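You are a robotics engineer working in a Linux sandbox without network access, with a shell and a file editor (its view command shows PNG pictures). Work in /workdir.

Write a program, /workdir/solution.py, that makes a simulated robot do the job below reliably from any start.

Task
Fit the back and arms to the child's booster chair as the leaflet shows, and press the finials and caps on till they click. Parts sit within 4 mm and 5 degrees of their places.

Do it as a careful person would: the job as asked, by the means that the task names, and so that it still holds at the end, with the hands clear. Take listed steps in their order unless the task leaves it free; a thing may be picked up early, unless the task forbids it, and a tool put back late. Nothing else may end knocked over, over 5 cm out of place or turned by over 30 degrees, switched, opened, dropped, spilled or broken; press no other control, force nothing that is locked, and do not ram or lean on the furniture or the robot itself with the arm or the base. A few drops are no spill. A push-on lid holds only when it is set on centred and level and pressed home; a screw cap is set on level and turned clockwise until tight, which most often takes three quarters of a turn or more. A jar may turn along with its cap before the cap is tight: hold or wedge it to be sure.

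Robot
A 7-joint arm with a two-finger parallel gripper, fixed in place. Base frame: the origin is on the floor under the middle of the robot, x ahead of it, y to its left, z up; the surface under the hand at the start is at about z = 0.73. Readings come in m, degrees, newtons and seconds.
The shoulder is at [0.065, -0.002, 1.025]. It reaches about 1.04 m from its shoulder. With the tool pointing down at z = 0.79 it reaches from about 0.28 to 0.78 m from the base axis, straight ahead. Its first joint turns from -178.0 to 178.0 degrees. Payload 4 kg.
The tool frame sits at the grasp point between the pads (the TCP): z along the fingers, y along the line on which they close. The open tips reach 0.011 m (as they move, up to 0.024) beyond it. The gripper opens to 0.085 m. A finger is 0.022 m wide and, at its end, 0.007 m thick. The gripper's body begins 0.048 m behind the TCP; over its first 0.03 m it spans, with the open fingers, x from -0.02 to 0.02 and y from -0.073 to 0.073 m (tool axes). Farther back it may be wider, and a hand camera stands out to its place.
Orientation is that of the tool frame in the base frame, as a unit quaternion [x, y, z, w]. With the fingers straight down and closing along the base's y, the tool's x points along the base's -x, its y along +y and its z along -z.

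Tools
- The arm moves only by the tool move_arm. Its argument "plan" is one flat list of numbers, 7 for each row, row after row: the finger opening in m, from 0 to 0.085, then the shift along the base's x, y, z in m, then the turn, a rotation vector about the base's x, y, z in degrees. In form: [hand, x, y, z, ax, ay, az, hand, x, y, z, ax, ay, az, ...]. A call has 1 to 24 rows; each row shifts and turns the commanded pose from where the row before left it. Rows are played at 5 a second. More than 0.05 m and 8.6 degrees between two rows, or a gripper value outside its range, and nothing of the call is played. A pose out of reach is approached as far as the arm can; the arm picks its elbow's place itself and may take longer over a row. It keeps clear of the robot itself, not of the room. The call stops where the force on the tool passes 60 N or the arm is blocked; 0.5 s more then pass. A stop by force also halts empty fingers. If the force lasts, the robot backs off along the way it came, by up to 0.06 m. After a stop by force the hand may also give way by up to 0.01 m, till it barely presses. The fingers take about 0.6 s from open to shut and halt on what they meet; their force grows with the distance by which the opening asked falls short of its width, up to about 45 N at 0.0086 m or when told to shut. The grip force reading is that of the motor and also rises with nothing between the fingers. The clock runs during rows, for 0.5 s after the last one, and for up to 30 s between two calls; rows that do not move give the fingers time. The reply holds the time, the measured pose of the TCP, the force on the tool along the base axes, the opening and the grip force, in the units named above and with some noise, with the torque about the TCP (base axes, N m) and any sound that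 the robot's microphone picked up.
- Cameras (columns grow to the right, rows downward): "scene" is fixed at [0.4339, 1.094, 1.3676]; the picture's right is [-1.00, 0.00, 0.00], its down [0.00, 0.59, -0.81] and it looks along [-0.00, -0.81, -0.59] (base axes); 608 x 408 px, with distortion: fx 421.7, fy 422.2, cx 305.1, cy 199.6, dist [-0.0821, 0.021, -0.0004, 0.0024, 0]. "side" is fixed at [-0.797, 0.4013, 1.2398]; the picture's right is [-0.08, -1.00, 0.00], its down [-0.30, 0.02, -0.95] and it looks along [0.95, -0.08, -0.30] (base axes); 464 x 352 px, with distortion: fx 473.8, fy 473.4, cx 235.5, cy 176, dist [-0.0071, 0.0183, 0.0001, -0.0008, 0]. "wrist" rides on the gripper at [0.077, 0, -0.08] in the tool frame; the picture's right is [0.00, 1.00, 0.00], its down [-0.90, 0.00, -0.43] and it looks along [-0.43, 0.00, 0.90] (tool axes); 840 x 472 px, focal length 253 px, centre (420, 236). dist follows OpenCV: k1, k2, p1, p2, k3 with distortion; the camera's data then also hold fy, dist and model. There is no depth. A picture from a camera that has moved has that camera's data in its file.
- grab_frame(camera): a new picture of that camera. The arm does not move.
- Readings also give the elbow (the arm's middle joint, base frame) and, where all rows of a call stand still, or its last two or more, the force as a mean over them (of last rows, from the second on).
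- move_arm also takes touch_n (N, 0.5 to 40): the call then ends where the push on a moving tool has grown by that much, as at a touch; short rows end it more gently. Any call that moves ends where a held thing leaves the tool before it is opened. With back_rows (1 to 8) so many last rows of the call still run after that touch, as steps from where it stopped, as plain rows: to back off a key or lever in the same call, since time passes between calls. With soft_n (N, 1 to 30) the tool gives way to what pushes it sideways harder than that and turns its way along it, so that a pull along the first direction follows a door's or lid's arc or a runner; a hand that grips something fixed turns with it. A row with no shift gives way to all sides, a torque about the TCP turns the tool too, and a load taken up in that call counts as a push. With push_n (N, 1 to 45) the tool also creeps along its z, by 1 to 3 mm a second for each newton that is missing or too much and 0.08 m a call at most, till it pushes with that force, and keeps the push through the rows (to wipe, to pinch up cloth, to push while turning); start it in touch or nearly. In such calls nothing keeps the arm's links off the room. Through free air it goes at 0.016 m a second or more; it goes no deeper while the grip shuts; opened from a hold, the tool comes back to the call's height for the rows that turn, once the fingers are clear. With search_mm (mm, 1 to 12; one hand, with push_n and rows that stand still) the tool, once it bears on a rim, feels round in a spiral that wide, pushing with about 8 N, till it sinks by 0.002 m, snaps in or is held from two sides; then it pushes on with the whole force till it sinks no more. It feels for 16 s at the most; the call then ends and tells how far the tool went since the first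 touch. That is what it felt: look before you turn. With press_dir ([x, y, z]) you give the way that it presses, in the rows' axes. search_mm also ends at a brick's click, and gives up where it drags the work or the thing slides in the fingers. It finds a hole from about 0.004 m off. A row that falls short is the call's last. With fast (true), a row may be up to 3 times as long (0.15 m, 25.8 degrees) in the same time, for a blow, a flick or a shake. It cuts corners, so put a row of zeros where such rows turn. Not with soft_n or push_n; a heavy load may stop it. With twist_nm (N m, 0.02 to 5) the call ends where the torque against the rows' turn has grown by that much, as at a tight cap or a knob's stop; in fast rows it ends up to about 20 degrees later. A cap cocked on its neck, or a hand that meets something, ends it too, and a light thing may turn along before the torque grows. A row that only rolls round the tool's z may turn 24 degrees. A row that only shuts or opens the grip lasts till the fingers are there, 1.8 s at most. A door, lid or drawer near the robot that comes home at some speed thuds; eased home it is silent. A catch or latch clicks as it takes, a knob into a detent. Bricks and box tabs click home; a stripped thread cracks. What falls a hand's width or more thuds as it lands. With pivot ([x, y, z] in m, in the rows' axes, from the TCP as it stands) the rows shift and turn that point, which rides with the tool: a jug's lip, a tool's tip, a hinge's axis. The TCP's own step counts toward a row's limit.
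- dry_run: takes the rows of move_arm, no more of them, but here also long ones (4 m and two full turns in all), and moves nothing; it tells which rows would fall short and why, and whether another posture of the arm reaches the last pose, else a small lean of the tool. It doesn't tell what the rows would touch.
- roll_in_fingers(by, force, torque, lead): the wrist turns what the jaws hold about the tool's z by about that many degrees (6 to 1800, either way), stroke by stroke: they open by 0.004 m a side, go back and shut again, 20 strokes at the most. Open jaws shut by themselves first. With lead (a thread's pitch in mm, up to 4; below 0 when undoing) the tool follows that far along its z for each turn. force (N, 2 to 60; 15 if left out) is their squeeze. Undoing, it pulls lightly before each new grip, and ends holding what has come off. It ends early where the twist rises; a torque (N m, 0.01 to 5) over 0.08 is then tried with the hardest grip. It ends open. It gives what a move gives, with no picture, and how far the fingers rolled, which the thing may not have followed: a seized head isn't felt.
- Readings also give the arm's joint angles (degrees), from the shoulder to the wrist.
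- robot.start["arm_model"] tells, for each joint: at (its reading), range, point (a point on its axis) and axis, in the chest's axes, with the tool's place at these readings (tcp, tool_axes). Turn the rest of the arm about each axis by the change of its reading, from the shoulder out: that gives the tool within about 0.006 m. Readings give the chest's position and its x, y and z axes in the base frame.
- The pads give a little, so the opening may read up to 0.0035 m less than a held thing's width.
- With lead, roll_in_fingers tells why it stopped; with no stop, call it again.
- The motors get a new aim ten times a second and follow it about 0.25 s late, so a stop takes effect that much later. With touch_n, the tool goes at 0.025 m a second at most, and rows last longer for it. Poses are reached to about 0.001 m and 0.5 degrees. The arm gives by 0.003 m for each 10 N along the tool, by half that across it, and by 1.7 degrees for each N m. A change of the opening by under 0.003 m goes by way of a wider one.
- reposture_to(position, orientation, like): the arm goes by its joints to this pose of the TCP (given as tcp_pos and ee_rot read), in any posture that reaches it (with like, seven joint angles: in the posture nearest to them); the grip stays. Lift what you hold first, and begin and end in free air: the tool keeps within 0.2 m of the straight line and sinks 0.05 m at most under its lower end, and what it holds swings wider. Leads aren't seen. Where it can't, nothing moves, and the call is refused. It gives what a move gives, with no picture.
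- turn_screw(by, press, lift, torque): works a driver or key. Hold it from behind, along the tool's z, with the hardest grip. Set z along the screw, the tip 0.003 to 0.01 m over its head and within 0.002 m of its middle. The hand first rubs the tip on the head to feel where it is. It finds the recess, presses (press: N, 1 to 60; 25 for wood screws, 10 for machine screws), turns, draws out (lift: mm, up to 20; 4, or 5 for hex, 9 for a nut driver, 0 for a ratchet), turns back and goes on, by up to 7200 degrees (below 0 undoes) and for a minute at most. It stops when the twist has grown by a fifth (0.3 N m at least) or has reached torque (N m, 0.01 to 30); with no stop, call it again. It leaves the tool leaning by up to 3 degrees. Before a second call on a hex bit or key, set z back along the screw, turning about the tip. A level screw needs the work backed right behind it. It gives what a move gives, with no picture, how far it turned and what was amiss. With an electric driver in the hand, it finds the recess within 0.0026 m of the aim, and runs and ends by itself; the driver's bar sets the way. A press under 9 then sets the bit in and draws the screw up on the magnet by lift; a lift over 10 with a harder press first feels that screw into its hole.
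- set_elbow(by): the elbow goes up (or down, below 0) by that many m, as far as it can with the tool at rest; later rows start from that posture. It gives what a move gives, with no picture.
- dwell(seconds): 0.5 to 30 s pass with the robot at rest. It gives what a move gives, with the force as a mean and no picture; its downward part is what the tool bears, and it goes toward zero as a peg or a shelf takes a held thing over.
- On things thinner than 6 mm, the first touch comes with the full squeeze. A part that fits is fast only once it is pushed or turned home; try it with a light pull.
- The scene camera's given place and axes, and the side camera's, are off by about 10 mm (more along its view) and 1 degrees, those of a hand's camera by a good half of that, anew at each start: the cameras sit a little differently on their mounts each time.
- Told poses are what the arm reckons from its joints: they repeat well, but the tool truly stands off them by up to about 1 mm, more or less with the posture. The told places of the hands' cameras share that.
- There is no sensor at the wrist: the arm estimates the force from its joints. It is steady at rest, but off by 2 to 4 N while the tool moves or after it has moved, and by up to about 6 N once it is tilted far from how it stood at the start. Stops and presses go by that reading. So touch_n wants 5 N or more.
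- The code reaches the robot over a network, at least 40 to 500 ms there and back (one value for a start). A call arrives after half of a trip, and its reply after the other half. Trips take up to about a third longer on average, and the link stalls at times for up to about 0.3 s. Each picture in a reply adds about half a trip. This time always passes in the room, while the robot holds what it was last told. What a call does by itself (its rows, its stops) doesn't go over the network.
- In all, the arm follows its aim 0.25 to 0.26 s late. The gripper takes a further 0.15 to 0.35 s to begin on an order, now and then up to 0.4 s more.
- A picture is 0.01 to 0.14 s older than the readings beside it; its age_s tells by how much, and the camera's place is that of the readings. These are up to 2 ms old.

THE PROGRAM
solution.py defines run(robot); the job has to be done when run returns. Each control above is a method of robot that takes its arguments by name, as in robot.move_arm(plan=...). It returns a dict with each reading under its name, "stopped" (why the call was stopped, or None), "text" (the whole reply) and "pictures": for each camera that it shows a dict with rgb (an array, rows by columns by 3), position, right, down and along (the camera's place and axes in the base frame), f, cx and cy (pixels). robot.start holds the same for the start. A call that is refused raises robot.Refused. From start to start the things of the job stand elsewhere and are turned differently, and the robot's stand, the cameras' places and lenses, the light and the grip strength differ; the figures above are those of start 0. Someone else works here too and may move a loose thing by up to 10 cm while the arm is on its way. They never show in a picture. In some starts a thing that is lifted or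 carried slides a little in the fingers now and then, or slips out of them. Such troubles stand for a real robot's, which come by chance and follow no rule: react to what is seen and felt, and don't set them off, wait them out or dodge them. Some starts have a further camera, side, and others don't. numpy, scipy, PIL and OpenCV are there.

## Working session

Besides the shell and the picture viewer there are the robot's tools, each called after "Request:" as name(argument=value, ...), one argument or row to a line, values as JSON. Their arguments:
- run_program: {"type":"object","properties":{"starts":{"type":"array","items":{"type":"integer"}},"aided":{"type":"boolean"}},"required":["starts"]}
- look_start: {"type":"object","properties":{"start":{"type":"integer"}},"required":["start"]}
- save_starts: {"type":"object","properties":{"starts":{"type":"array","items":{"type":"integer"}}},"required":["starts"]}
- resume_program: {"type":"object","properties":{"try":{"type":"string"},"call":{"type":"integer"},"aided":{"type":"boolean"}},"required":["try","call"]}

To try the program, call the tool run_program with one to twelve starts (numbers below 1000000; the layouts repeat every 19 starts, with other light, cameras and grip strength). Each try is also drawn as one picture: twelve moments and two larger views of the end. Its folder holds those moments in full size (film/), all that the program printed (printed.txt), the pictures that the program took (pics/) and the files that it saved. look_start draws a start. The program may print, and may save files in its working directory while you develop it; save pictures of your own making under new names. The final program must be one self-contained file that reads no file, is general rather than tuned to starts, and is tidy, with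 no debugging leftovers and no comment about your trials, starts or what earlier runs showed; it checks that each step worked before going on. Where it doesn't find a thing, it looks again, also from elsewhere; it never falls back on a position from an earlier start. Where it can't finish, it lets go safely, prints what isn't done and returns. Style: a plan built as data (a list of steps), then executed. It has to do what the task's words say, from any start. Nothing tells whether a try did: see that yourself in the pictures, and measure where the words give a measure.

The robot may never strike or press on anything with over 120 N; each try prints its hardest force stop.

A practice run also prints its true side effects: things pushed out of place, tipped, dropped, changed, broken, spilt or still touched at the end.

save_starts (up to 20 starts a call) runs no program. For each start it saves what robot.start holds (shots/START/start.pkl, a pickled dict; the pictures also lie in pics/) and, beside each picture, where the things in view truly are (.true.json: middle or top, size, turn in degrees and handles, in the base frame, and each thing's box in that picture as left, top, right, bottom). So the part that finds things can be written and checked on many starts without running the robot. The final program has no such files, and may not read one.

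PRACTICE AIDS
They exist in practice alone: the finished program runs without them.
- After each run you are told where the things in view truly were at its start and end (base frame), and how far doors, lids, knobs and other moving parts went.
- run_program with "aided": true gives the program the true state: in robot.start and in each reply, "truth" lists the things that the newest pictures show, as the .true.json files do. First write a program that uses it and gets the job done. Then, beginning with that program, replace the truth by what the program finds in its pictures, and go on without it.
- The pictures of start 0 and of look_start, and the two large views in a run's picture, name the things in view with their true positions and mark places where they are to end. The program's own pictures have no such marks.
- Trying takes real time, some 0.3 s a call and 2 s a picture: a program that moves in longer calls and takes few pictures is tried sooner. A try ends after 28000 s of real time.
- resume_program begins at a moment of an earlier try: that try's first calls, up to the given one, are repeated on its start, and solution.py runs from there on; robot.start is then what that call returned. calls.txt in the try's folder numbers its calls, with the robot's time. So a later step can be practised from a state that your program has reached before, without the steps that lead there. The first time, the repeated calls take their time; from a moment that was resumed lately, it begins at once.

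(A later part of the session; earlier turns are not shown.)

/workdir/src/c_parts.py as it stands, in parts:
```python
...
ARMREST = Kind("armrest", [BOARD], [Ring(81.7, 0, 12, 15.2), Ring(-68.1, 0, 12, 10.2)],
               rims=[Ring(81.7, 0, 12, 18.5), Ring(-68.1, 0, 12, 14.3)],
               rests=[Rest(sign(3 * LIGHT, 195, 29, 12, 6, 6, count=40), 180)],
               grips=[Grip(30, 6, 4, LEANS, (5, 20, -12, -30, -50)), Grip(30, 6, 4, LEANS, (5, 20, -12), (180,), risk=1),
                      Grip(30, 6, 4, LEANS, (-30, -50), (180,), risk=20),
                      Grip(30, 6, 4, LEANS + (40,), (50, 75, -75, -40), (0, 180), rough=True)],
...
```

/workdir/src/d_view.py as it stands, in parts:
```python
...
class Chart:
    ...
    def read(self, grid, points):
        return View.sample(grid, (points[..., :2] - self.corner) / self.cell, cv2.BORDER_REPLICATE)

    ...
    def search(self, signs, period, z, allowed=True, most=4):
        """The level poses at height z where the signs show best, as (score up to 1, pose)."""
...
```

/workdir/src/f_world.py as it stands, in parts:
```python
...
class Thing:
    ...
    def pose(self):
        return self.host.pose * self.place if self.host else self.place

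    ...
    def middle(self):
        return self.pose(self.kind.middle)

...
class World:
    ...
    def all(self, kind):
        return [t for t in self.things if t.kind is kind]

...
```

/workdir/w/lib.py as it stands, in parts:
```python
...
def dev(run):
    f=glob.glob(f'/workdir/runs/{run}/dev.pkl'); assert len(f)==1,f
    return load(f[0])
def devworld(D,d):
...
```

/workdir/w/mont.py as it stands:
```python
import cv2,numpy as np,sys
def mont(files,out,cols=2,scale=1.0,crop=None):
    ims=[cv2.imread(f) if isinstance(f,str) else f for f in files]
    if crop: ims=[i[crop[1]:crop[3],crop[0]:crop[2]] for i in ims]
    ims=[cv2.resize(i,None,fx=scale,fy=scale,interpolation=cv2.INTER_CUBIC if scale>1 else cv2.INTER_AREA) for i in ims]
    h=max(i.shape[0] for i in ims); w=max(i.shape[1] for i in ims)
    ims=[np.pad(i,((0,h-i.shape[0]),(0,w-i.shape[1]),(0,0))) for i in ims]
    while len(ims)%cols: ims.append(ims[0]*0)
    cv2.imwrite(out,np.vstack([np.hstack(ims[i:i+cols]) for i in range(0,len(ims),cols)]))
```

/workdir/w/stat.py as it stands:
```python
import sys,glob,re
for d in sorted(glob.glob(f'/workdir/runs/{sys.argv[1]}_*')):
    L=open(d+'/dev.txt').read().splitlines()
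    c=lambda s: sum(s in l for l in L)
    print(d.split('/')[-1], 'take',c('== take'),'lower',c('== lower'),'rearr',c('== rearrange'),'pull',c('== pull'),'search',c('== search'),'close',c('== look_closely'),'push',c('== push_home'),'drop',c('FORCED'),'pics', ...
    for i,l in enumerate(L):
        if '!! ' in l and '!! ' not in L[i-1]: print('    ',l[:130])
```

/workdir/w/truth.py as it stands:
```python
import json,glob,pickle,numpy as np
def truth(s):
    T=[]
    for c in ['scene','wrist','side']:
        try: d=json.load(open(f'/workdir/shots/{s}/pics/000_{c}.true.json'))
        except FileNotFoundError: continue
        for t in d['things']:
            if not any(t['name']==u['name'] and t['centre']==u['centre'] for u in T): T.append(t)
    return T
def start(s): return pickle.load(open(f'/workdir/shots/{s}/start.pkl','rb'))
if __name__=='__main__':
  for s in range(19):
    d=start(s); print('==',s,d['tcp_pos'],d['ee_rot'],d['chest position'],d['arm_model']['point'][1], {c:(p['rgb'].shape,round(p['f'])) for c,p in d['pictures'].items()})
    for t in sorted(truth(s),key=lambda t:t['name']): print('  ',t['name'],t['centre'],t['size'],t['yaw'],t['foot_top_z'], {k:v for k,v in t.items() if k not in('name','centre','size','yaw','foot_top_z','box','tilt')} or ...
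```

```bash
cd /workdir/w; python3 stat.py 033; grep -n "==\|!!" ../runs/033_start153/dev.txt | head -70
```

```text
033_start139 take 24 lower 16 rearr 7 pull 2 search 4 close 2 push 0 drop 0 pics 149 | [486 800.5]
     [ 38  88.4] !!  pull the seat is not where it was
     [377 626.1] !!  set_down the part slipped out of the fingers
     [406 672.2] !!  take the cap is not where it was
033_start147 take 17 lower 16 rearr 2 pull 1 search 1 close 0 push 0 drop 0 pics 105 | [340 574.5]
033_start152 take 17 lower 16 rearr 2 pull 1 search 1 close 0 push 0 drop 0 pics 111 | [357 642.2]
033_start153 take 10 lower 8 rearr 4 pull 1 search 4 close 0 push 0 drop 0 pics 173 | [447 795.1]
     [179 327.4] !!  lower the armrest does not go into its place
     [267 480.9] !!  lower the armrest does not go into its place
     [354 635.0] !!  lower the armrest does not go into its place
     [442 784.4] !!  lower the armrest does not go into its place
033_start154 take 19 lower 16 rearr 4 pull 1 search 2 close 2 push 0 drop 0 pics 131 | [408 701.5]
     [361 622.4] !!  take the cap is not between the fingers
033_start155 take 19 lower 16 rearr 2 pull 1 search 2 close 1 push 0 drop 0 pics 120 | [388 621.8]
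     [304 491.7] !!  take the finial is not between the fingers
033_start156 take 19 lower 16 rearr 5 pull 1 search 1 close 0 push 0 drop 0 pics 109 | [363 645.6]
033_start157 take 20 lower 16 rearr 4 pull 3 search 4 close 1 push 0 drop 0 pics 131 | [417 751.0]
     [ 39  95.9] !!  take the cap is not where it was
033_start160 take 16 lower 16 rearr 0 pull 0 search 0 close 0 push 0 drop 0 pics 104 | [323 613.0]
033_start161 take 17 lower 16 rearr 1 pull 0 search 0 close 0 push 0 drop 0 pics 104 | [328 592.4]
033_start163 take 17 lower 16 rearr 1 pull 0 search 0 close 0 push 0 drop 0 pics 103 | [333 552.9]
033_start164 take 6 lower 5 rearr 11 pull 1 search 4 close 0 push 0 drop 0 pics 59 | [176 392.9]
     [137 298.1] !!  fit there is no way to bring the armrest to its place
     [150 325.1] !!  fit there is no way to bring the armrest to its place
     [162 353.7] !!  fit there is no way to bring the armrest to its place
     [174 381.5] !!  fit there is no way to bring the armrest to its place
1:[  0   0.0] == survey (state 0)
28:[ 16  32.8] == draw_seat_near (state 1)
29:[ 16  32.8] == rearrange (state 2) finial  
30:[ 16  32.8] == take (state 3) cost 1.8 finial 0 None
37:[ 22  55.7] == set_down (state 4) cost 1.8 finial 0 None
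40:[ 24  59.7] == let_go (state 5)  None
43:[ 26  62.7] == pull (state 6) cost 0.0 seat None None
51:[ 33  76.1] == search (state 7)
63:[ 43  91.2] == lay_out (state 8)
64:[ 43  91.2] == fit (state 9) back post 
65:[ 43  91.2] == take (state 10) cost 1.7 back post 0 None
73:[ 49 107.7] == set_down (state 11) cost 1.7 back post 0 seat
75:[ 50 109.9] == lower (state 12) seat 
95:[ 57 120.4] == press (state 13) seat  0
97:[ 58 122.7] == let_go (state 14)  seat
100:[ 60 126.3] == verify (state 15) back post
104:[ 61 126.3] == fit (state 16) back post 
105:[ 61 126.3] == take (state 17) cost 1.7 back post 0 None
113:[ 67 138.1] == set_down (state 18) cost 1.7 back post 0 seat
115:[ 68 140.8] == lower (state 19) seat 
130:[ 73 148.3] == press (state 20) seat  0
132:[ 74 150.9] == let_go (state 21)  seat
135:[ 76 153.9] == verify (state 22) back post
139:[ 77 153.9] == fit (state 23) arm post 
140:[ 77 153.9] == take (state 24) cost 0.2 arm post 0 None
148:[ 83 164.3] == set_down (state 25) cost 0.2 arm post 0 seat
151:[ 85 170.3] == lower (state 26) seat 
166:[ 90 177.7] == press (state 27) seat  0
168:[ 91 180.1] == let_go (state 28)  seat
171:[ 93 183.1] == verify (state 29) arm post
175:[ 94 183.1] == fit (state 30) arm post 
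176:[ 94 183.1] == take (state 31) cost 0.2 arm post 0 None
184:[100 194.7] == set_down (state 32) cost 0.2 arm post 0 seat
186:[101 197.7] == lower (state 33) seat 
201:[106 205.2] == press (state 34) seat  0
203:[107 207.8] == let_go (state 35)  seat
206:[109 210.5] == verify (state 36) arm post
210:[110 210.5] == fit (state 37) armrest 
211:[110 210.5] == take (state 38) cost 4.3 armrest 1 None
219:[117 225.2] == set_down (state 39) cost 4.3 armrest 1 seat
222:[119 233.0] == lower (state 40) seat 
373:[179 327.4] !!  lower the armrest does not go into its place
374:[179 327.4] !!  set_down the armrest does not go into its place
375:[179 327.4] !!  fit the armrest does not go into its place
376:[179 327.4] == recover (state 41)
378:[180 328.4] == search (state 42)
393:[192 349.1] == fit (state 43) armrest 
394:[192 349.1] == rearrange (state 44) armrest 
395:[192 349.1] == set_down (state 45) cost 0.0 armrest None None
399:[195 360.9] == let_go (state 46)  None
402:[197 363.3] == take (state 47) cost 3.4 armrest 1 None
409:[203 374.3] == set_down (state 48) cost 3.4 armrest 1 seat
413:[206 384.1] == lower (state 49) seat 
565:[267 480.9] !!  lower the armrest does not go into its place
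566:[267 480.9] !!  set_down the armrest does not go into its place
567:[267 480.9] !!  fit the armrest does not go into its place
568:[267 480.9] == recover (state 50)
570:[268 481.9] == search (state 51)
584:[280 502.1] == fit (state 52) armrest 
585:[280 502.1] == rearrange (state 53) armrest 
586:[280 502.1] == set_down (state 54) cost 0.0 armrest None None
589:[282 510.7] == let_go (state 55)  None
592:[284 513.5] == take (state 56) cost 2.7 armrest 1 None
599:[290 523.7] == set_down (state 57) cost 2.7 armrest 1 seat
603:[293 533.6] == lower (state 58) seat 
755:[354 635.0] !!  lower the armrest does not go into its place
756:[354 635.0] !!  set_down the armrest does not go into its place
757:[354 635.0] !!  fit the armrest does not go into its place
758:[354 635.0] == recover (state 59)
760:[355 636.2] == search (state 60)
```

```bash
cd /workdir/w; cat gm.py; grep -n "==\|!!" ../runs/033_start164/dev.txt | tail -32
```

```text
from maps import *
ims=[]
for d in sorted(glob.glob(f'/workdir/runs/{sys.argv[1]}_*')):
    D=load(d+'/dev.pkl'); st=D['states'][min(1,len(D['states'])-1)]
    st=next(s for s in D['states'] if s['things'] and s['step']>0)
    W=devworld(D,st); s=int(d.split('start')[1]); ims.append(wmap(W,W.kin,title=f'{s} L{s%19}'))
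while len(ims)%4: ims.append(0*ims[0])
cv2.imwrite('a.png',np.vstack([np.hstack(ims[i:i+4]) for i in range(0,len(ims),4)]))
200:[100 220.5] == take (state 37) cost 6.7 armrest 1 None
207:[106 237.6] == set_down (state 38) cost 6.7 armrest 1 None
210:[108 242.6] == let_go (state 39)  None
213:[110 246.0] == take (state 40) cost 5.1 armrest 1 None
220:[116 257.6] == set_down (state 41) cost 5.1 armrest 1 seat
223:[118 263.1] == lower (state 42) seat 
263:[133 291.7] == press (state 43) seat  0
265:[134 294.6] == let_go (state 44)  seat
268:[136 298.1] == verify (state 45) armrest
272:[137 298.1] == fit (state 46) armrest 
273:[137 298.1] == rearrange (state 47) armrest 
274:[137 298.1] == rearrange (state 48) armrest 
275:[137 298.1] !!  fit there is no way to bring the armrest to its place
276:[137 298.1] == recover (state 49)
279:[139 306.5] == search (state 50)
292:[150 325.1] == fit (state 51) armrest 
293:[150 325.1] == rearrange (state 52) armrest 
294:[150 325.1] == rearrange (state 53) armrest 
295:[150 325.1] !!  fit there is no way to bring the armrest to its place
296:[150 325.1] == recover (state 54)
299:[152 337.2] == search (state 55)
311:[162 353.7] == fit (state 56) armrest 
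312:[162 353.7] == rearrange (state 57) armrest 
313:[162 353.7] == rearrange (state 58) armrest 
314:[162 353.7] !!  fit there is no way to bring the armrest to its place
315:[162 353.7] == recover (state 59)
318:[164 365.4] == search (state 60)
330:[174 381.5] == fit (state 61) armrest 
331:[174 381.5] == rearrange (state 62) armrest 
332:[174 381.5] == rearrange (state 63) armrest 
333:[174 381.5] !!  fit there is no way to bring the armrest to its place
334:[174 381.5] == give_up (state 64)
```

```bash
cd /workdir/w; sed -n 211,275p ../runs/033_start153/dev.txt | cut -c1-190; cat pv.py raw.py
```

```text
[110 210.5] == take (state 38) cost 4.3 armrest 1 None
[111 214.4]   move 9  [0.5167 0.8904] [ 67 -56   0   0] F [-0.3, -0.9, 0.1] T [0.11, -0.05, 0.12] gap 45.5 elb -28
[112 217.1]   move 9  [0.6157 0.8209] [  82 -138    0    0] F [0.6, -0.3, 0.6] T [-0.04, -0.09, 0.0] gap 45.5 elb 20
[113 217.1] PIC 34 wrist
[114 218.5]   move 1  [0.6174 0.8169] [  82 -139    0    0] F [0.1, 0.2, 0.2] T [-0.12, -0.01, 0.03] gap 45.5 elb 21
[115 222.0]   move 13 {'touch_n': 9.0} [0.6173 0.7549] [  82 -139    0    0] F [-0.5, -0.9, 0.6] T [0.19, -0.13, 0.02] gap 45.5 elb 22
[116 223.9]   move 1  [0.6167 0.7553] [  82 -139   -1    0] F [-0.7, -0.6, 2.3] T [0.16, -0.02, 0.0] gap 29.9 elb 20
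[117 225.2]   move 3  [0.617  0.7945] [  82 -139    0    0] F [0.2, -0.2, 0.9] T [-0.05, 0.03, 0.03] gap 29.9 elb 21
[117 225.2] == set_down (state 39) cost 4.3 armrest 1 seat
[118 229.6]   move 14  [0.6386 0.9377] [ 62 -10   0   4] F [-0.4, -0.6, -0.2] T [0.14, -0.07, 0.07] gap 29.9 elb -29
[119 233.0]   move 13  [0.6539 1.0143] [53 81 -1  0] F [-0.3, -1.1, 0.2] T [0.13, -0.05, 0.09] gap 29.9 elb -35
[119 233.0] == lower (state 40) seat 
[120 233.0] PIC 35 wrist
[120 233.0]     fit chair  sup 0.80 n 574 [-0.1 -0.3  0.3  0.   0.   0. ] lean 0.0
[120 233.0]     held armrest sup 0.32 ends 0.12 n 141 pads [-0.1  0.7 -0.1] origin [0.4 0.7 0.4] [0.  2.4 0.2] lean 1.8 z 0.9887
[120 233.0]        true-held [55.6  0.2 -1.6] tilt 0
[121 235.7]   move 7 {'touch_n': 9.0} [0.6525 1.0025] [53 81 -3  0] F [-0.7, -0.4, 0.0] T [0.03, -0.08, 0.06] gap 29.9 elb -37
[122 235.7] PIC 36 wrist
[122 235.7]     fit chair  sup 0.77 n 585 [ 0.1 -0.3  0.2  0.   0.   0. ] lean 0.1
[122 235.7]     held armrest sup 0.31 ends 0.12 n 140 pads [-0.  -0.1  0.1] origin [ 0.1 -0.1  0.1] [-0.   0.4 -0.1] lean 0.7 z 0.9771
[122 235.7]        true-held [56.1 -0.2 -1.7] tilt 2
[123 240.3]   move 16 {'touch_n': 9.0} [0.653  0.9617] [53 81 -3  0] F [-0.5, -0.3, 0.5] T [0.05, -0.11, 0.07] gap 29.9 elb -45
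[124 240.3] PIC 37 wrist
[124 240.3]     fit chair  sup 0.75 n 626 [-0.1  0.3  0.3  0.   0.  -0. ] lean 0.1
[124 240.3]     held armrest sup 0.33 ends 0.12 n 135 pads [ 0.3 -0.   0.1] origin [-0.3 -0.1 -0.5] [ 0.  -2.8  0.3] lean 2.7 z 0.9370
[124 240.3]        true-held [55.6  0.2 -0.4] tilt 3
[125 243.6]   move 9 {'touch_n': 9.0} [0.6529 0.9439] [53 81 -1  0] F [-0.4, -0.3, -0.3] T [0.05, -0.17, -0.02] gap 29.9 elb -56
[126 243.6] PIC 38 wrist
[126 243.6]     fit chair  sup 0.76 n 615 [-0.1  0.1  0.1  0.  -0.   0. ] lean 0.0
[126 243.6]     held armrest sup 0.40 ends 0.26 n 125 pads [-0.8 -0.5 -0. ] origin [ 1.7 -0.3  2.1] [-0.  11.5 -1. ] lean 10.9 z 0.9166
[126 243.6]        true-held [55.  -0.  -3.9] tilt 0
[127 246.5]   move 7 {'touch_n': 15.0} [0.6539 0.9619] [ 53  80 -12   0] F [-0.1, -0.4, -0.4] T [0.0, -0.07, 0.07] gap 29.9 elb -40
[128 246.5] PIC 39 wrist
[128 246.5]     fit chair  sup 0.72 n 679 [ 0.1 -0.3  0.3  0.  -0.  -0. ] lean 0.0
[128 246.5]     held armrest sup 0.32 ends 0.18 n 131 pads [ 0.5 -0.1  0.1] origin [ 0.2 -0.1 -0.1] [ 0.  -1.5  0.1] lean 1.1 z 0.9371
[128 246.5]        true-held [54.8  0.5 -3.3] tilt 11
[129 249.5]   move 8 {'touch_n': 9.0} [0.6538 0.9444] [ 53  80 -11   0] F [-0.2, -1.0, 0.1] T [0.12, -0.07, 0.1] gap 29.9 elb -42
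[130 249.5] PIC 40 wrist
[130 249.5]     fit chair  sup 0.72 n 655 [ 0.   0.2  0.3  0.1 -0.   0. ] lean 0.1
[130 249.5]     held armrest sup 0.37 ends 0.28 n 127 pads [-0.4 -0.7 -0.1] origin [ 0.1 -0.7  0.3] [0.  2.4 0.3] lean 2.1 z 0.9190
[130 249.5]        true-held [54.6  1.7 -3.5] tilt 10
[131 253.0]   move 10 {'touch_n': 9.0} [0.6544 0.9243] [ 53  80 -13   0] F [-0.2, -0.3, 0.1] T [0.03, -0.23, 0.03] gap 29.9 elb -43
[132 253.0] PIC 41 wrist
[132 253.0]     fit chair  sup 0.71 n 650 [-0.1 -0.1  0.1  0.   0.  -0.1] lean 0.0
[132 253.0]     held armrest sup 0.38 ends 0.21 n 127 pads [0.4 0.8 0.2] origin [-0.4  0.8 -0.4] [-0.  -3.4 -0. ] lean 3.2 z 0.8999
[132 253.0]        true-held [55.   1.  -2.5] tilt 12
[133 255.7]   move 6 {'touch_n': 15.0} [0.6539 0.9445] [ 53  80 -10   0] F [0.1, -1.0, 0.9] T [0.17, -0.09, 0.07] gap 29.9 elb -44
[134 255.7] PIC 42 wrist
[134 255.7]     fit chair  sup 0.72 n 655 [ 0.3  0.1  0.   0.  -0.   0.1] lean 0.0
[134 255.7]     held armrest sup 0.39 ends 0.22 n 132 pads [ 0.3  0.3 -0. ] origin [-0.6  0.3 -0.7] [ 0.  -3.7  0.2] lean 3.7 z 0.9200
[134 255.7]        true-held [54.9  0.1 -1.4] tilt 9
[135 259.1]   move 10 {'touch_n': 9.0} [0.6538 0.9236] [53 80 -6  0] F [-0.5, 0.3, 0.9] T [0.03, -0.16, 0.05] gap 29.9 elb -52
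[136 259.1] PIC 43 wrist
[136 259.1]     fit chair  sup 0.75 n 614 [-0.3 -0.1  0.2  0.  -0.  -0.1] lean 0.0
[136 259.1]     held armrest sup 0.40 ends 0.19 n 128 pads [-0.8 -0.9 -0.4] origin [-0.2 -0.9  0.1] [ 0.   2.8 -0.1] lean 2.7 z 0.8981
[136 259.1]        true-held [55.6  0.5 -1.9] tilt 5
[137 262.6]   move 10 {'touch_n': 9.0} [0.6547 0.9077] [53 81 -8  0] F [-1.3, -1.1, 3.3] T [0.23, -0.24, 0.27] gap 29.9 elb -51
[138 262.6] PIC 44 wrist
[138 262.6]     fit chair  sup 0.74 n 587 [ 0.1  0.2  0.2  0.  -0.   0. ] lean 0.1
[138 262.6]     held armrest sup 0.46 ends 0.37 n 116 pads [0.1 1.  0.3] origin [2.8 1.5 2.2] [-0.2 11.4 -2.1] lean 11.8 z 0.8802
[138 262.6]        true-held [54.1 -0.2 -4.9] tilt 8
[139 265.8]   move 8 {'touch_n': 15.0} [0.6532 0.9242] [ 54  78 -21   0] F [-0.3, -0.6, -1.2] T [0.08, 0.0, 0.07] gap 29.9 elb -31
[140 265.8] PIC 45 wrist
[140 265.8]     fit chair  sup 0.64 n 638 [ 0.1 -0.1  0.3  0.1 -0.1 -0.1] lean 0.1
[140 265.8]     held armrest sup 0.40 ends 0.33 n 117 pads [-0.4 -1.2  0.1] origin [-0.4 -1.8  0.1] [0.6 0.2 3.1] lean 0.4 z 0.9000
from lib import *
run,i=sys.argv[1],[int(a) for a in sys.argv[2].split(',')]
D=dev(run); ims=[]
for j in i:
    v,W=devview(D,j)
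    names=sys.argv[3].split(',') if len(sys.argv)>3 else None
    items=[(t.kind,t.pose) for t in W.things if names is None or t.kind.name in names]
    ims.append(draw(v,items,size=(1200,700) if len(i)==1 else (700,450),box=None if names else (0,0,840,472)))
H=max(m.shape[0] for m in ims); Wd=max(m.shape[1] for m in ims)
ims=[cv2.copyMakeBorder(m,0,H-m.shape[0],0,Wd-m.shape[1],0) for m in ims]
if len(ims)>1:
    if len(ims)%2: ims.append(0*ims[0])
    im=np.vstack([np.hstack(ims[k:k+2]) for k in range(0,len(ims),2)])
else: im=ims[0]
cv2.imwrite('a.png',im)
from lib import *
run,i=sys.argv[1],[int(a) for a in sys.argv[2].split(',')]
D=dev(run); ims=[]
for j in i:
    v,W=devview(D,j); c=v.pixels(W.seat.pose.p+0.05*UP).astype(int); x=np.clip(c[0]-150,0,540); y=np.clip(c[1]-120,0,232)
    ims.append(cv2.resize(v.rgb[y:y+240,x:x+300,::-1],None,fx=1.8,fy=1.8,interpolation=cv2.INTER_CUBIC))
while len(ims)%3: ims.append(0*ims[0])
cv2.imwrite('a.png',np.vstack([np.hstack(ims[k:k+3]) for k in range(0,len(ims),3)]))
```

```bash
cd /workdir/w; grep -n "find_loose" ../runs/033_start153/dev.txt | cut -c1-170; cat > t.py <<'E'
from lib import *
D=dev('033_start153')
for i,P in enumerate(D['pics'][:36]):
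    T=[(u['centre'],u['yaw']) for u in P['truth'] or [] if 'chair armrest' in u['name']]; W=devworld(D,P['state'])
    if i in (5,6,7,8,9,10,11,12,20,30,33,34,35): print(i,T,[(t.middle.round(3),round(t.pose.yaw)) for t in W.all(ARMREST)])
E
python3 t.py; python3 pv.py 033_start153 34,35,1,2
```

```text
21:[ 16  32.8]     find_loose crest rail [0.587 0.224 0.747] lean 0 None TRUE e1 t0
22:[ 16  32.8]     find_loose armrest [0.306 0.716 0.736] lean 0 None TRUE e1 t0
23:[ 16  32.8]     find_loose armrest [0.143 0.62  0.736] lean 0 None TRUE e1 t0
24:[ 16  32.8]     find_loose finial [0.265 0.283 0.74 ] lean 0 None TRUE e1 t0
25:[ 16  32.8]     find_loose finial [0.197 0.418 0.74 ] lean 0 None TRUE e1 t0
26:[ 16  32.8]     find_loose cap [0.124 0.505 0.738] lean 0 None TRUE e215 t0
27:[ 16  32.8]     find_loose cap [0.251 0.331 0.738] lean 0 None TRUE e1 t0
5 [([0.305, 0.717, 0.736], -48.0), ([0.142, 0.62, 0.736], 33.0)] []
6 [([0.305, 0.717, 0.736], -48.0), ([0.142, 0.62, 0.736], 33.0)] [(array([0.306, 0.716, 0.736]), 42), (array([0.143, 0.62 , 0.736]), 123)]
7 [([0.305, 0.717, 0.736], -48.0), ([0.142, 0.62, 0.736], 33.0)] [(array([0.306, 0.716, 0.736]), 42), (array([0.143, 0.62 , 0.736]), 123)]
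8 [([0.305, 0.717, 0.736], -48.0), ([0.142, 0.62, 0.736], 33.0)] [(array([0.306, 0.716, 0.736]), 42), (array([0.143, 0.62 , 0.736]), 123)]
9 [([0.305, 0.717, 0.736], -48.0), ([0.142, 0.62, 0.736], 33.0)] [(array([0.306, 0.716, 0.736]), 42), (array([0.143, 0.62 , 0.736]), 123)]
10 [([0.305, 0.717, 0.736], -48.0), ([0.142, 0.62, 0.736], 33.0)] [(array([0.306, 0.716, 0.736]), 42), (array([0.143, 0.62 , 0.736]), 123)]
11 [([0.305, 0.717, 0.736], -48.0), ([0.142, 0.62, 0.736], 33.0)] [(array([0.306, 0.716, 0.736]), 42), (array([0.143, 0.62 , 0.736]), 123)]
12 [([0.305, 0.717, 0.736], -48.0), ([0.142, 0.62, 0.736], 33.0)] [(array([0.306, 0.716, 0.736]), 42), (array([0.143, 0.62 , 0.736]), 123)]
20 [([0.305, 0.717, 0.736], -48.0), ([0.142, 0.62, 0.736], 33.0)] [(array([0.306, 0.716, 0.736]), 42), (array([0.143, 0.62 , 0.736]), 123)]
30 [([0.305, 0.717, 0.736], -48.0), ([0.142, 0.62, 0.736], 33.0)] [(array([0.306, 0.716, 0.736]), 42), (array([0.143, 0.62 , 0.736]), 123)]
33 [([0.305, 0.717, 0.736], -48.0), ([0.142, 0.62, 0.736], 33.0)] [(array([0.306, 0.716, 0.736]), 42), (array([0.143, 0.62 , 0.736]), 123)]
34 [([0.305, 0.717, 0.736], -48.0), ([0.142, 0.62, 0.736], 33.0)] [(array([0.306, 0.716, 0.736]), 42), (array([0.143, 0.62 , 0.736]), 123)]
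35 [([0.305, 0.717, 0.736], -48.0), ([0.423, 0.554, 0.995], -136.0)] [(array([0.306, 0.716, 0.736]), 42), (array([0.461, 0.514, 0.995]), -46)]Traceback (most recent call last):
  File "/workdir/w/pv.py", line 8, in <module>
    ims.append(draw(v,items,size=(1200,700) if len(i)==1 else (700,450),box=None if names else (0,0,840,472)))
               ~~~~^^^^^^^^^^^^^^^^^^^^^^^^^^^^^^^^^^^^^^^^^^^^^^^^^^^^^^^^^^^^^^^^^^^^^^^^^^^^^^^^^^^^^^^^^^
  File "/workdir/w/lib.py", line 21, in draw
    E=np.vstack(E); H,W=view.rgb.shape[:2]
    return _nx.concatenate(arrs, 0, dtype=dtype, casting=casting)
           ~~~~~~~~~~~~~~~^^^^^^^^^^^^^^^^^^^^^^^^^^^^^^^^^^^^^^^
ValueError: need at least one array to concatenate
```

View /workdir/w/a.png

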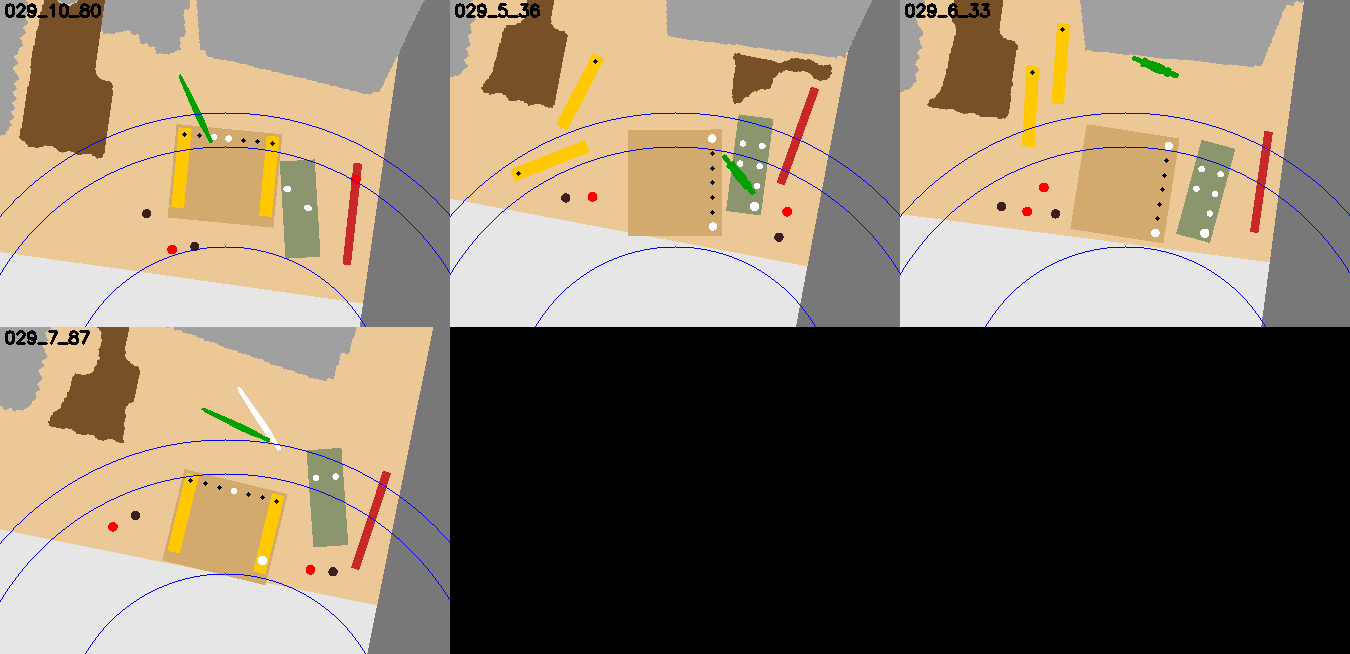

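```bash
cd /workdir/w; python3 pv.py 033_start153 34,35,37,38; grep -n "true-held" ../runs/033_start153/dev.txt | awk 'NR%12==0' | cut -c1-100; grep -n "find_\|== take" ../runs/033_start153/dev.txt | tail -12 | cut -c1-170
```

```text
195:[104 200.6]        true-held [ 0.3 -0.5 -0.5] tilt 1
276:[140 265.8]        true-held [54.3  1.5 -4.6] tilt 20
336:[164 301.3]        true-held [ 46.6   0.6 -27.4] tilt 1
437:[215 397.7]        true-held [48.9  0.7 -0.2] tilt 4
497:[239 435.6]        true-held [48.6  0.7 -1.7] tilt 6
557:[263 468.8]        true-held [ 38.1  -0.5 -30.5] tilt 0
657:[314 569.3]        true-held [44.4 -0.2 -0.2] tilt 2
717:[338 606.4]        true-held [ 42.9  -0.1 -11.2] tilt 4
819:[390 708.1]        true-held [-40.1   1.   -7.6] tilt 1
879:[414 741.1]        true-held [-37.8   0.4 -14.6] tilt 2
939:[438 773.0]        true-held [-37.    0.3 -19.7] tilt 1
105:[ 61 126.3] == take (state 17) cost 1.7 back post 0 None
140:[ 77 153.9] == take (state 24) cost 0.2 arm post 0 None
176:[ 94 183.1] == take (state 31) cost 0.2 arm post 0 None
211:[110 210.5] == take (state 38) cost 4.3 armrest 1 None
391:[192 349.1]     find_seat True
392:[192 349.1]     find_rack True
402:[197 363.3] == take (state 47) cost 3.4 armrest 1 None
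583:[280 502.1]     find_rack True
592:[284 513.5] == take (state 56) cost 2.7 armrest 1 None
773:[367 657.7]     find_rack True
776:[367 657.7] == take (state 63) cost 2.4 armrest 1 None
784:[372 673.9] == take (state 66) cost 1.3 armrest 0 None
```

View /workdir/w/a.png

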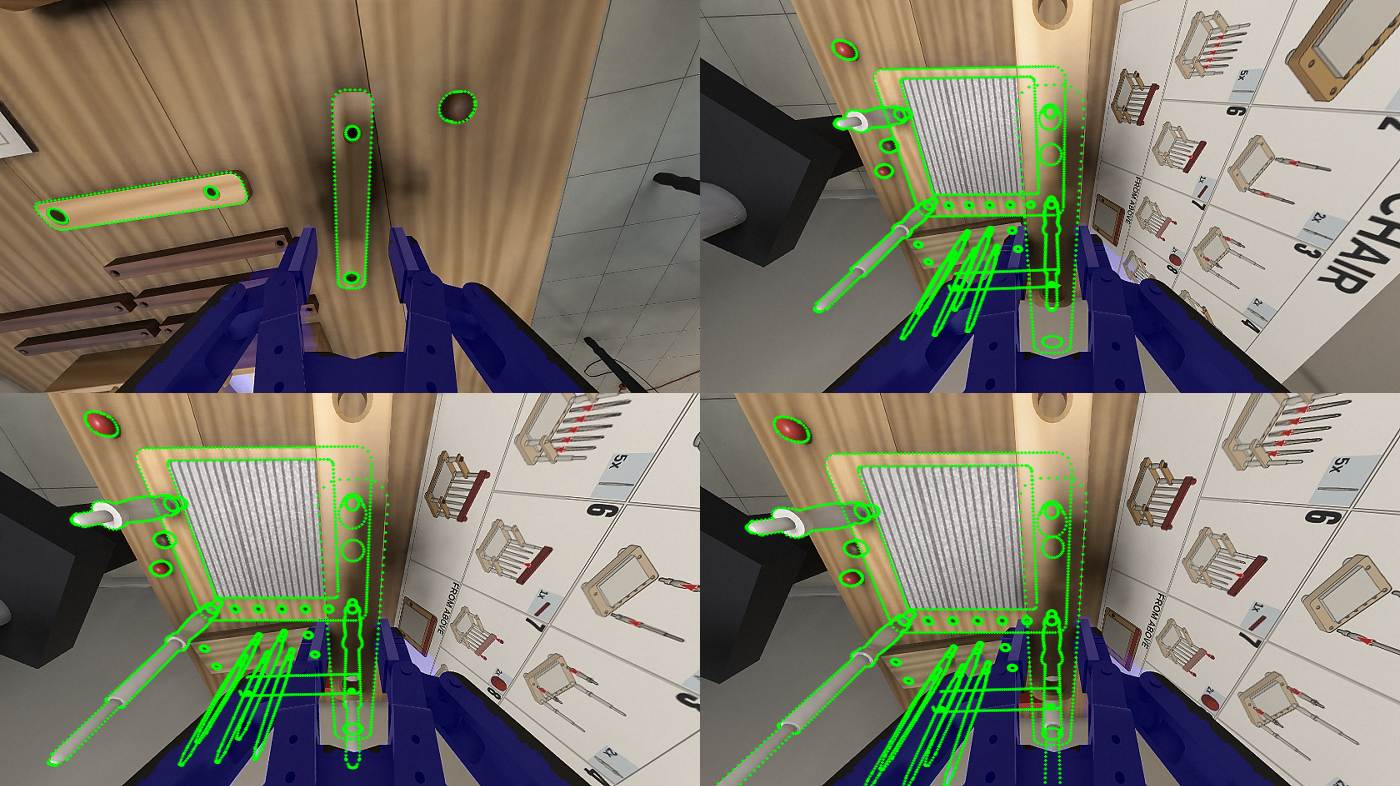

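```bash
cd /workdir; sed -n '/^class View/,/^class Chart/p' src/d_view.py; cat > w/t.py <<'E'
import glob,re,numpy as np
R={}
for d in sorted(glob.glob('/workdir/runs/03[013]*/dev.txt')):
    L=open(d).read().splitlines()
    for i,l in enumerate(L):
        if '== lower' in l:
            h=[x for x in L[i+1:i+5] if ' held ' in x]
            if h:
                m=re.search(r'held (.*?) sup ([\d.]+) ends ([\d.]+) n (\d+)',h[0]); R.setdefault(m.group(1),[]).append((float(m.group(2)),float(m.group(3)),d.split('/')[-2]))
for k,v in R.items():
    print(k,len(v),'sup',np.percentile([a[0] for a in v],[0,2,10,50]).round(2),'ends',np.percentile([a[1] for a in v],[0,2,10,50]).round(2),sorted(v,key=lambda a:a[1])[:7])
E
python3 w/t.py
```

```text
class View:
    """A picture with its colours relative to the table's wood, and its camera; body is what hides a part of it, as balls."""

    def __init__(self, picture, mount=np.zeros(6), body=None):
        axes = np.column_stack([picture["right"], picture["down"], picture["along"]])
        self.told = Pose(picture["position"], Rotation.from_matrix(axes).as_matrix())
        self.pose = self.told.nudged(mount)
        self.focal = np.array([picture["f"], picture.get("fy", picture["f"])], float)
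        self.middle = np.array([picture["cx"], picture["cy"]], float) - 0.5
        self.dist = np.array(picture["dist"], float) if "dist" in picture else None
        rgb = cv2.GaussianBlur(np.asarray(picture["rgb"], np.float32), (0, 0), 0.8)
        self.colour = rgb / self.wood(rgb[::4, ::4].reshape(-1, 3))
        self.slopes = [cv2.Sobel(np.log(self.colour + 0.15), cv2.CV_32F, *d, ksize=1) / 2 for d in ((1, 0), (0, 1))]
        self.free = np.ones(rgb.shape[:2], np.float32)
        if body is not None:
            balls = body + [0, 0, 0, 0.001 if mount.any() else 0.005]
            balls = balls[np.linalg.norm(balls[:, :3] - self.pose.p, axis=1) > balls[:, 3] + 0.02]
            self.free = cv2.resize((self.depths(balls) > 1).astype(np.float32), rgb.shape[1::-1])

    @staticmethod
    def wood(colours):
        r, g, b = (colours + 4).T
        orange = (r > 50) & (r > 1.4 * b) & (r > 1.1 * g) & (r < 1.8 * g) & (g > 1.1 * b)
        return np.median(colours[orange] if orange.sum() > 50 else colours, axis=0).astype(np.float32) + 1

    def pixels(self, points):
        c = self.pose.local(points)
        xy = c[..., :2] / np.maximum(c[..., 2:], 1e-3)
        if self.dist is not None:
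            k1, k2, p1, p2, k3 = self.dist
            x, y = xy[..., 0], xy[..., 1]
            r2 = np.minimum(x * x + y * y, 1.5)
            xy = xy * (1 + r2 * (k1 + r2 * (k2 + r2 * k3)))[..., None] + np.stack(
                [2 * p1 * x * y + p2 * (r2 + 2 * x * x), p1 * (r2 + 2 * y * y) + 2 * p2 * x * y], -1)
        return xy * self.focal + self.middle

    def rays(self, pixels):
        xy = (np.asarray(pixels, float) - self.middle) / self.focal
        return np.concatenate([xy, np.ones(xy.shape[:-1] + (1,))], -1) @ self.pose.R.T

    def coarse_rays(self):
        """The directions of every fourth pixel."""
        return np.float32(unit(self.rays(np.stack(np.meshgrid(*[np.arange(1.5, n, 4) for n in self.free.shape[::-1]]), -1))))

    def depths(self, balls):
        """For every fourth pixel, how far off the nearest of the balls is."""
        to = (balls[:, :3] - self.pose.p).astype(np.float32)
        grazing = np.sqrt(np.maximum(dot(to, to) - balls[:, 3] ** 2, 1e-9)).astype(np.float32)
        return np.array([np.where(along > grazing, along, 9).min(1) for along in (row @ to.T for row in self.coarse_rays())])

    @staticmethod
    def sample(image, pixels, outside=cv2.BORDER_CONSTANT):
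        flat = np.clip(pixels, -1e4, 1e4).reshape(-1, 2).astype(np.float32)
        grid = np.concatenate([flat, np.zeros((512 - len(flat) % 512, 2), np.float32)]).reshape(-1, 512, 2)
        values = cv2.remap(image, grid, None, cv2.INTER_LINEAR, borderMode=outside)
        return values.reshape((-1,) + image.shape[2:])[:len(flat)].reshape(pixels.shape[:-1] + image.shape[2:])

    def shows(self, pixels):
        return self.sample(self.free, pixels) > 0.99

    def colours(self, points, depths=None):
        """The log colours of these places; NaN where they are out of sight, or farther off than depths."""
        pixels = self.pixels(points)
        shown = self.shows(pixels)
        if depths is not None:
            shown &= norm(points - self.pose.p) < self.sample(depths, (pixels - 1.5) / 4)
        return np.where(shown[..., None], np.log((self.sample(self.colour, pixels) + 0.15) / 1.15), np.nan)

    def ridges(self, known, ground):
        """How much each pixel looks like a part of a peg (above zero); nil on the known balls and off the bare table."""
        colours, rays = np.float32(np.log((self.colour + 0.15) / 1.15)), self.coarse_rays()
        image = cv2.morphologyEx(np.float32(colours @ np.column_stack([PALE + 1.6 * LIGHT, WHITE])), cv2.MORPH_OPEN, disc(2))
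        alike = np.tanh(cv2.morphologyEx(image, cv2.MORPH_TOPHAT, disc(17)).max(-1)) * np.clip(2 * colours @ WHITE - 0.4, 0, 1)
        bare = ground.inland(self.pose.p + rays * (TABLE - self.pose.p[2]) / np.minimum(rays[..., 2:], -0.1)) > 0.005
        free = self.free * cv2.resize(np.float32(bare & (self.depths(known) > 1)), self.free.shape[::-1])
        return cv2.GaussianBlur(np.float32((alike - 0.3) * free), (0, 0), 2)

    def outline(self, kind, pose, hidden, floor):
        """The points of a part's outline that are in sight, with their normals, tints and pixels."""
        points, normals, tints = kind.edges(pose.local(self.pose.p))
        points, normals = pose(points), normals @ pose.R.T
        pixels = self.pixels(points)
        keep = np.zeros(len(points), bool)
        keep[np.unique(np.round(pixels / 2), axis=0, return_index=True)[1]] = True
        keep &= self.shows(pixels) & (points[:, 2] > floor)
        if hidden is not None and len(hidden):
            keep &= ~behind(hidden, self.pose.p, points)
        return points[keep], normals[keep], tints[keep], pixels[keep]

    def fall(self, places, normals, tints, shade):
        """How fast the tint falls off outward at places beside each outline point; by shade, any edge counts too."""
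        (right, down), (x, y) = (self.sample(slope, places) for slope in self.slopes), unit((normals @ self.pose.R)[:, :2]).T[..., None, None]
        over, along = right * x + down * y, right * y - down * x
        fall = np.maximum(-dot(over, tints[:, None]), 0) + shade * np.maximum(abs(over @ LIGHT) - abs(along @ LIGHT), 0)
        return fall * self.shows(places)

    def rate(self, kind, pose, others, hidden, shade):
        """For other poses close to this one, how clear an edge lies under each outline point (0 to 1)."""
        points, normals, tints, _ = self.outline(kind, pose, hidden, 0.0)
        moved = np.einsum("oij,pj->poi", others.R, pose.local(points)) + others.p
        return np.clip(self.fall(self.pixels(moved), normals, tints, shade) / 0.07, 0, 1)

    def match(self, kind, pose, reach, hidden, floor, shade):
        """Looks across the outline of a part for its edges.

        Gives for each outline point in sight its place, the pixels that it moves for a step along each
        base axis, the pixels to the edge found, how clear that edge is (0 to 1) and the pixels searched."""
        points, normals, tints, pixels = self.outline(kind, pose, hidden, floor)
        across = (normals @ self.pose.R)[:, :2]
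        scale = self.focal[0] / self.pose.local(points)[:, 2] / np.maximum(norm(across), 0.2)
        span, steps = np.clip(reach * scale, 2.0, 20.0), np.linspace(-1, 1, 33)
        fall = self.fall(pixels[:, None] + unit(across)[:, None] * np.outer(span, steps)[..., None], normals, tints, shade)
        peak = (fall[:, 1:-1] >= fall[:, :-2]) & (fall[:, 1:-1] > fall[:, 2:])
        best = (np.minimum(fall[:, 1:-1], 0.25) * peak * (1 - 0.6 * steps[1:-1] ** 2)).argmax(1)
        a, b, c = (fall[np.arange(len(fall)), best + i] for i in range(3))
        offset = (steps[best + 1] + np.clip((c - a) / np.maximum(4 * b - 2 * a - 2 * c, 1e-6), -0.5, 0.5) / 16) * span
        clear = np.clip((b - 0.02) / 0.05, 0, 1) * peak[np.arange(len(fall)), best]
        return points, normals * scale[:, None], offset, clear, span


class Fit:
    """The pose at which a part's outline lies on the edges in some views.

    doubt is how far the guess may be off along and about the axes of frame (m, degrees), by default
    the part's own; with mount, the camera's place on the hand is put right as well."""

    def __init__(self, kind, guess, views, doubt, reach=0.006, hidden=None, floor=0.0, mount=None, frame=None, shade=0.0):
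        self.pose, self.frame, self.mount = guess, frame or guess, mount
        place = self.frame.inverse() * guess
        doubt = np.r_[doubt, np.zeros(6) if mount is None else [0.006] * 3 + [0.7] * 3]
        moved = np.r_[np.zeros(6), np.zeros(6) if mount is None else mount]
        for reach in (*np.geomspace(reach, 0.0012, 5), 0.0012):
            found = [self.rows(kind, view, reach, hidden, floor, shade) for view in views]
            rows, offset, clear, span = (np.concatenate(column) for column in zip(*found))
            upright = np.minimum(abs(rows[:, :3] @ self.frame.R[2]) * MM, 1.0) ** 2
            rows, prior = rows * doubt, moved / np.where(doubt > 0, doubt, 1)
            step, left = np.zeros(12), offset
            for width in (1.0, 0.5, 0.3, 0.25):
                weight = clear / (1 + (left / (width * span)) ** 2) ** 2
                info = rows.T @ (rows * weight[:, None]) + np.eye(12)
                step = np.linalg.solve(info, rows.T @ (weight * offset) - prior)
                left = offset - rows @ step
            moved = moved + step * doubt
            self.frame = self.frame.nudged(step[:6] * doubt[:6])
            self.pose = self.frame * place
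            if mount is not None:
                self.mount = moved[6:]
                for view in views:
                    view.pose = view.told.nudged(self.mount)
        self.count, found = len(left), clear * (abs(left) < np.maximum(0.5 * span, 1.0))
        self.support = found.sum() / max(self.count, 20)
        self.ends = found @ upright / (upright.sum() + 2)
        self.spread = np.sqrt(np.diag(np.linalg.inv(info)))[:6] * doubt[:6]

    def rows(self, kind, view, *how):
        points, push, *rest = view.match(kind, self.pose, *how)
        rows = [np.hstack([push @ frame.R, np.radians(np.cross(points - frame.p, push)) @ frame.R]) * sign
                for frame, sign in ((self.frame, 1), (view.pose, -1))]
        return np.hstack(rows), *rest


class Chart:
back post 72 sup [0.59 0.61 0.67 0.8 ] ends [0.33 0.35 0.58 0.85] [(0.8, 0.33, '030_start123'), (0.74, 0.35, '033_start156'), (0.67, 0.36, '033_start160'), (0.78, 0.51, '033_start164'), (0.76, 0.52, '030_start121'), (0.72, 0.53, '031_start137'), (0.8, 0.55, '033_start156')]
arm post 72 sup [0.68 0.69 0.78 0.9 ] ends [0.31 0.35 0.55 0.76] [(0.87, 0.31, '031_start151'), (0.69, 0.35, '031_start137'), (0.8, 0.36, '031_start133'), (0.81, 0.42, '033_start147'), (0.76, 0.47, '031_start137'), (0.79, 0.48, '031_start147'), (0.82, 0.54, '033_start147')]
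armrest 71 sup [0.32 0.34 0.69 0.82] ends [0.12 0.16 0.51 0.77] [(0.32, 0.12, '033_start153'), (0.34, 0.16, '033_start153'), (0.45, 0.17, '033_start153'), (0.34, 0.19, '033_start153'), (0.69, 0.38, '030_start131'), (0.8, 0.4, '031_start150'), (0.85, 0.5, '030_start114')]
spindle 160 sup [0.46 0.61 0.7  0.86] ends [0.16 0.28 0.52 0.75] [(0.6, 0.16, '033_start154'), (0.84, 0.2, '033_start157'), (0.46, 0.24, '030_start114'), (0.56, 0.28, '031_start139'), (0.94, 0.28, '031_start143'), (0.78, 0.33, '033_start163'), (0.92, 0.39, '031_start146')]
crest rail 30 sup [0.88 0.89 0.91 0.98] ends [0.51 0.6  0.68 0.75] [(0.9, 0.51, '030_start121'), (1.0, 0.66, '033_start155'), (0.99, 0.67, '033_start156'), (0.97, 0.68, '033_start160'), (0.88, 0.69, '031_start150'), (0.96, 0.7, '031_start148'), (0.9, 0.71, '033_start139')]
finial 60 sup [0.52 0.66 0.76 0.92] ends [0.5  0.58 0.73 0.84] [(0.52, 0.5, '031_start146'), (0.7, 0.57, '033_start154'), (0.74, 0.65, '031_start150'), (0.65, 0.66, '030_start132'), (0.76, 0.69, '031_start134'), (0.8, 0.71, '031_start137'), (0.76, 0.73, '030_start131')]
cap 60 sup [0.4  0.47 0.64 0.78] ends [0.43 0.51 0.66 0.82] [(0.4, 0.43, '033_start160'), (0.6, 0.51, '033_start155'), (0.45, 0.52, '031_start133'), (0.55, 0.61, '030_start127'), (0.55, 0.63, '031_start148'), (0.55, 0.64, '031_start141'), (0.81, 0.66, '031_start137')]
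```

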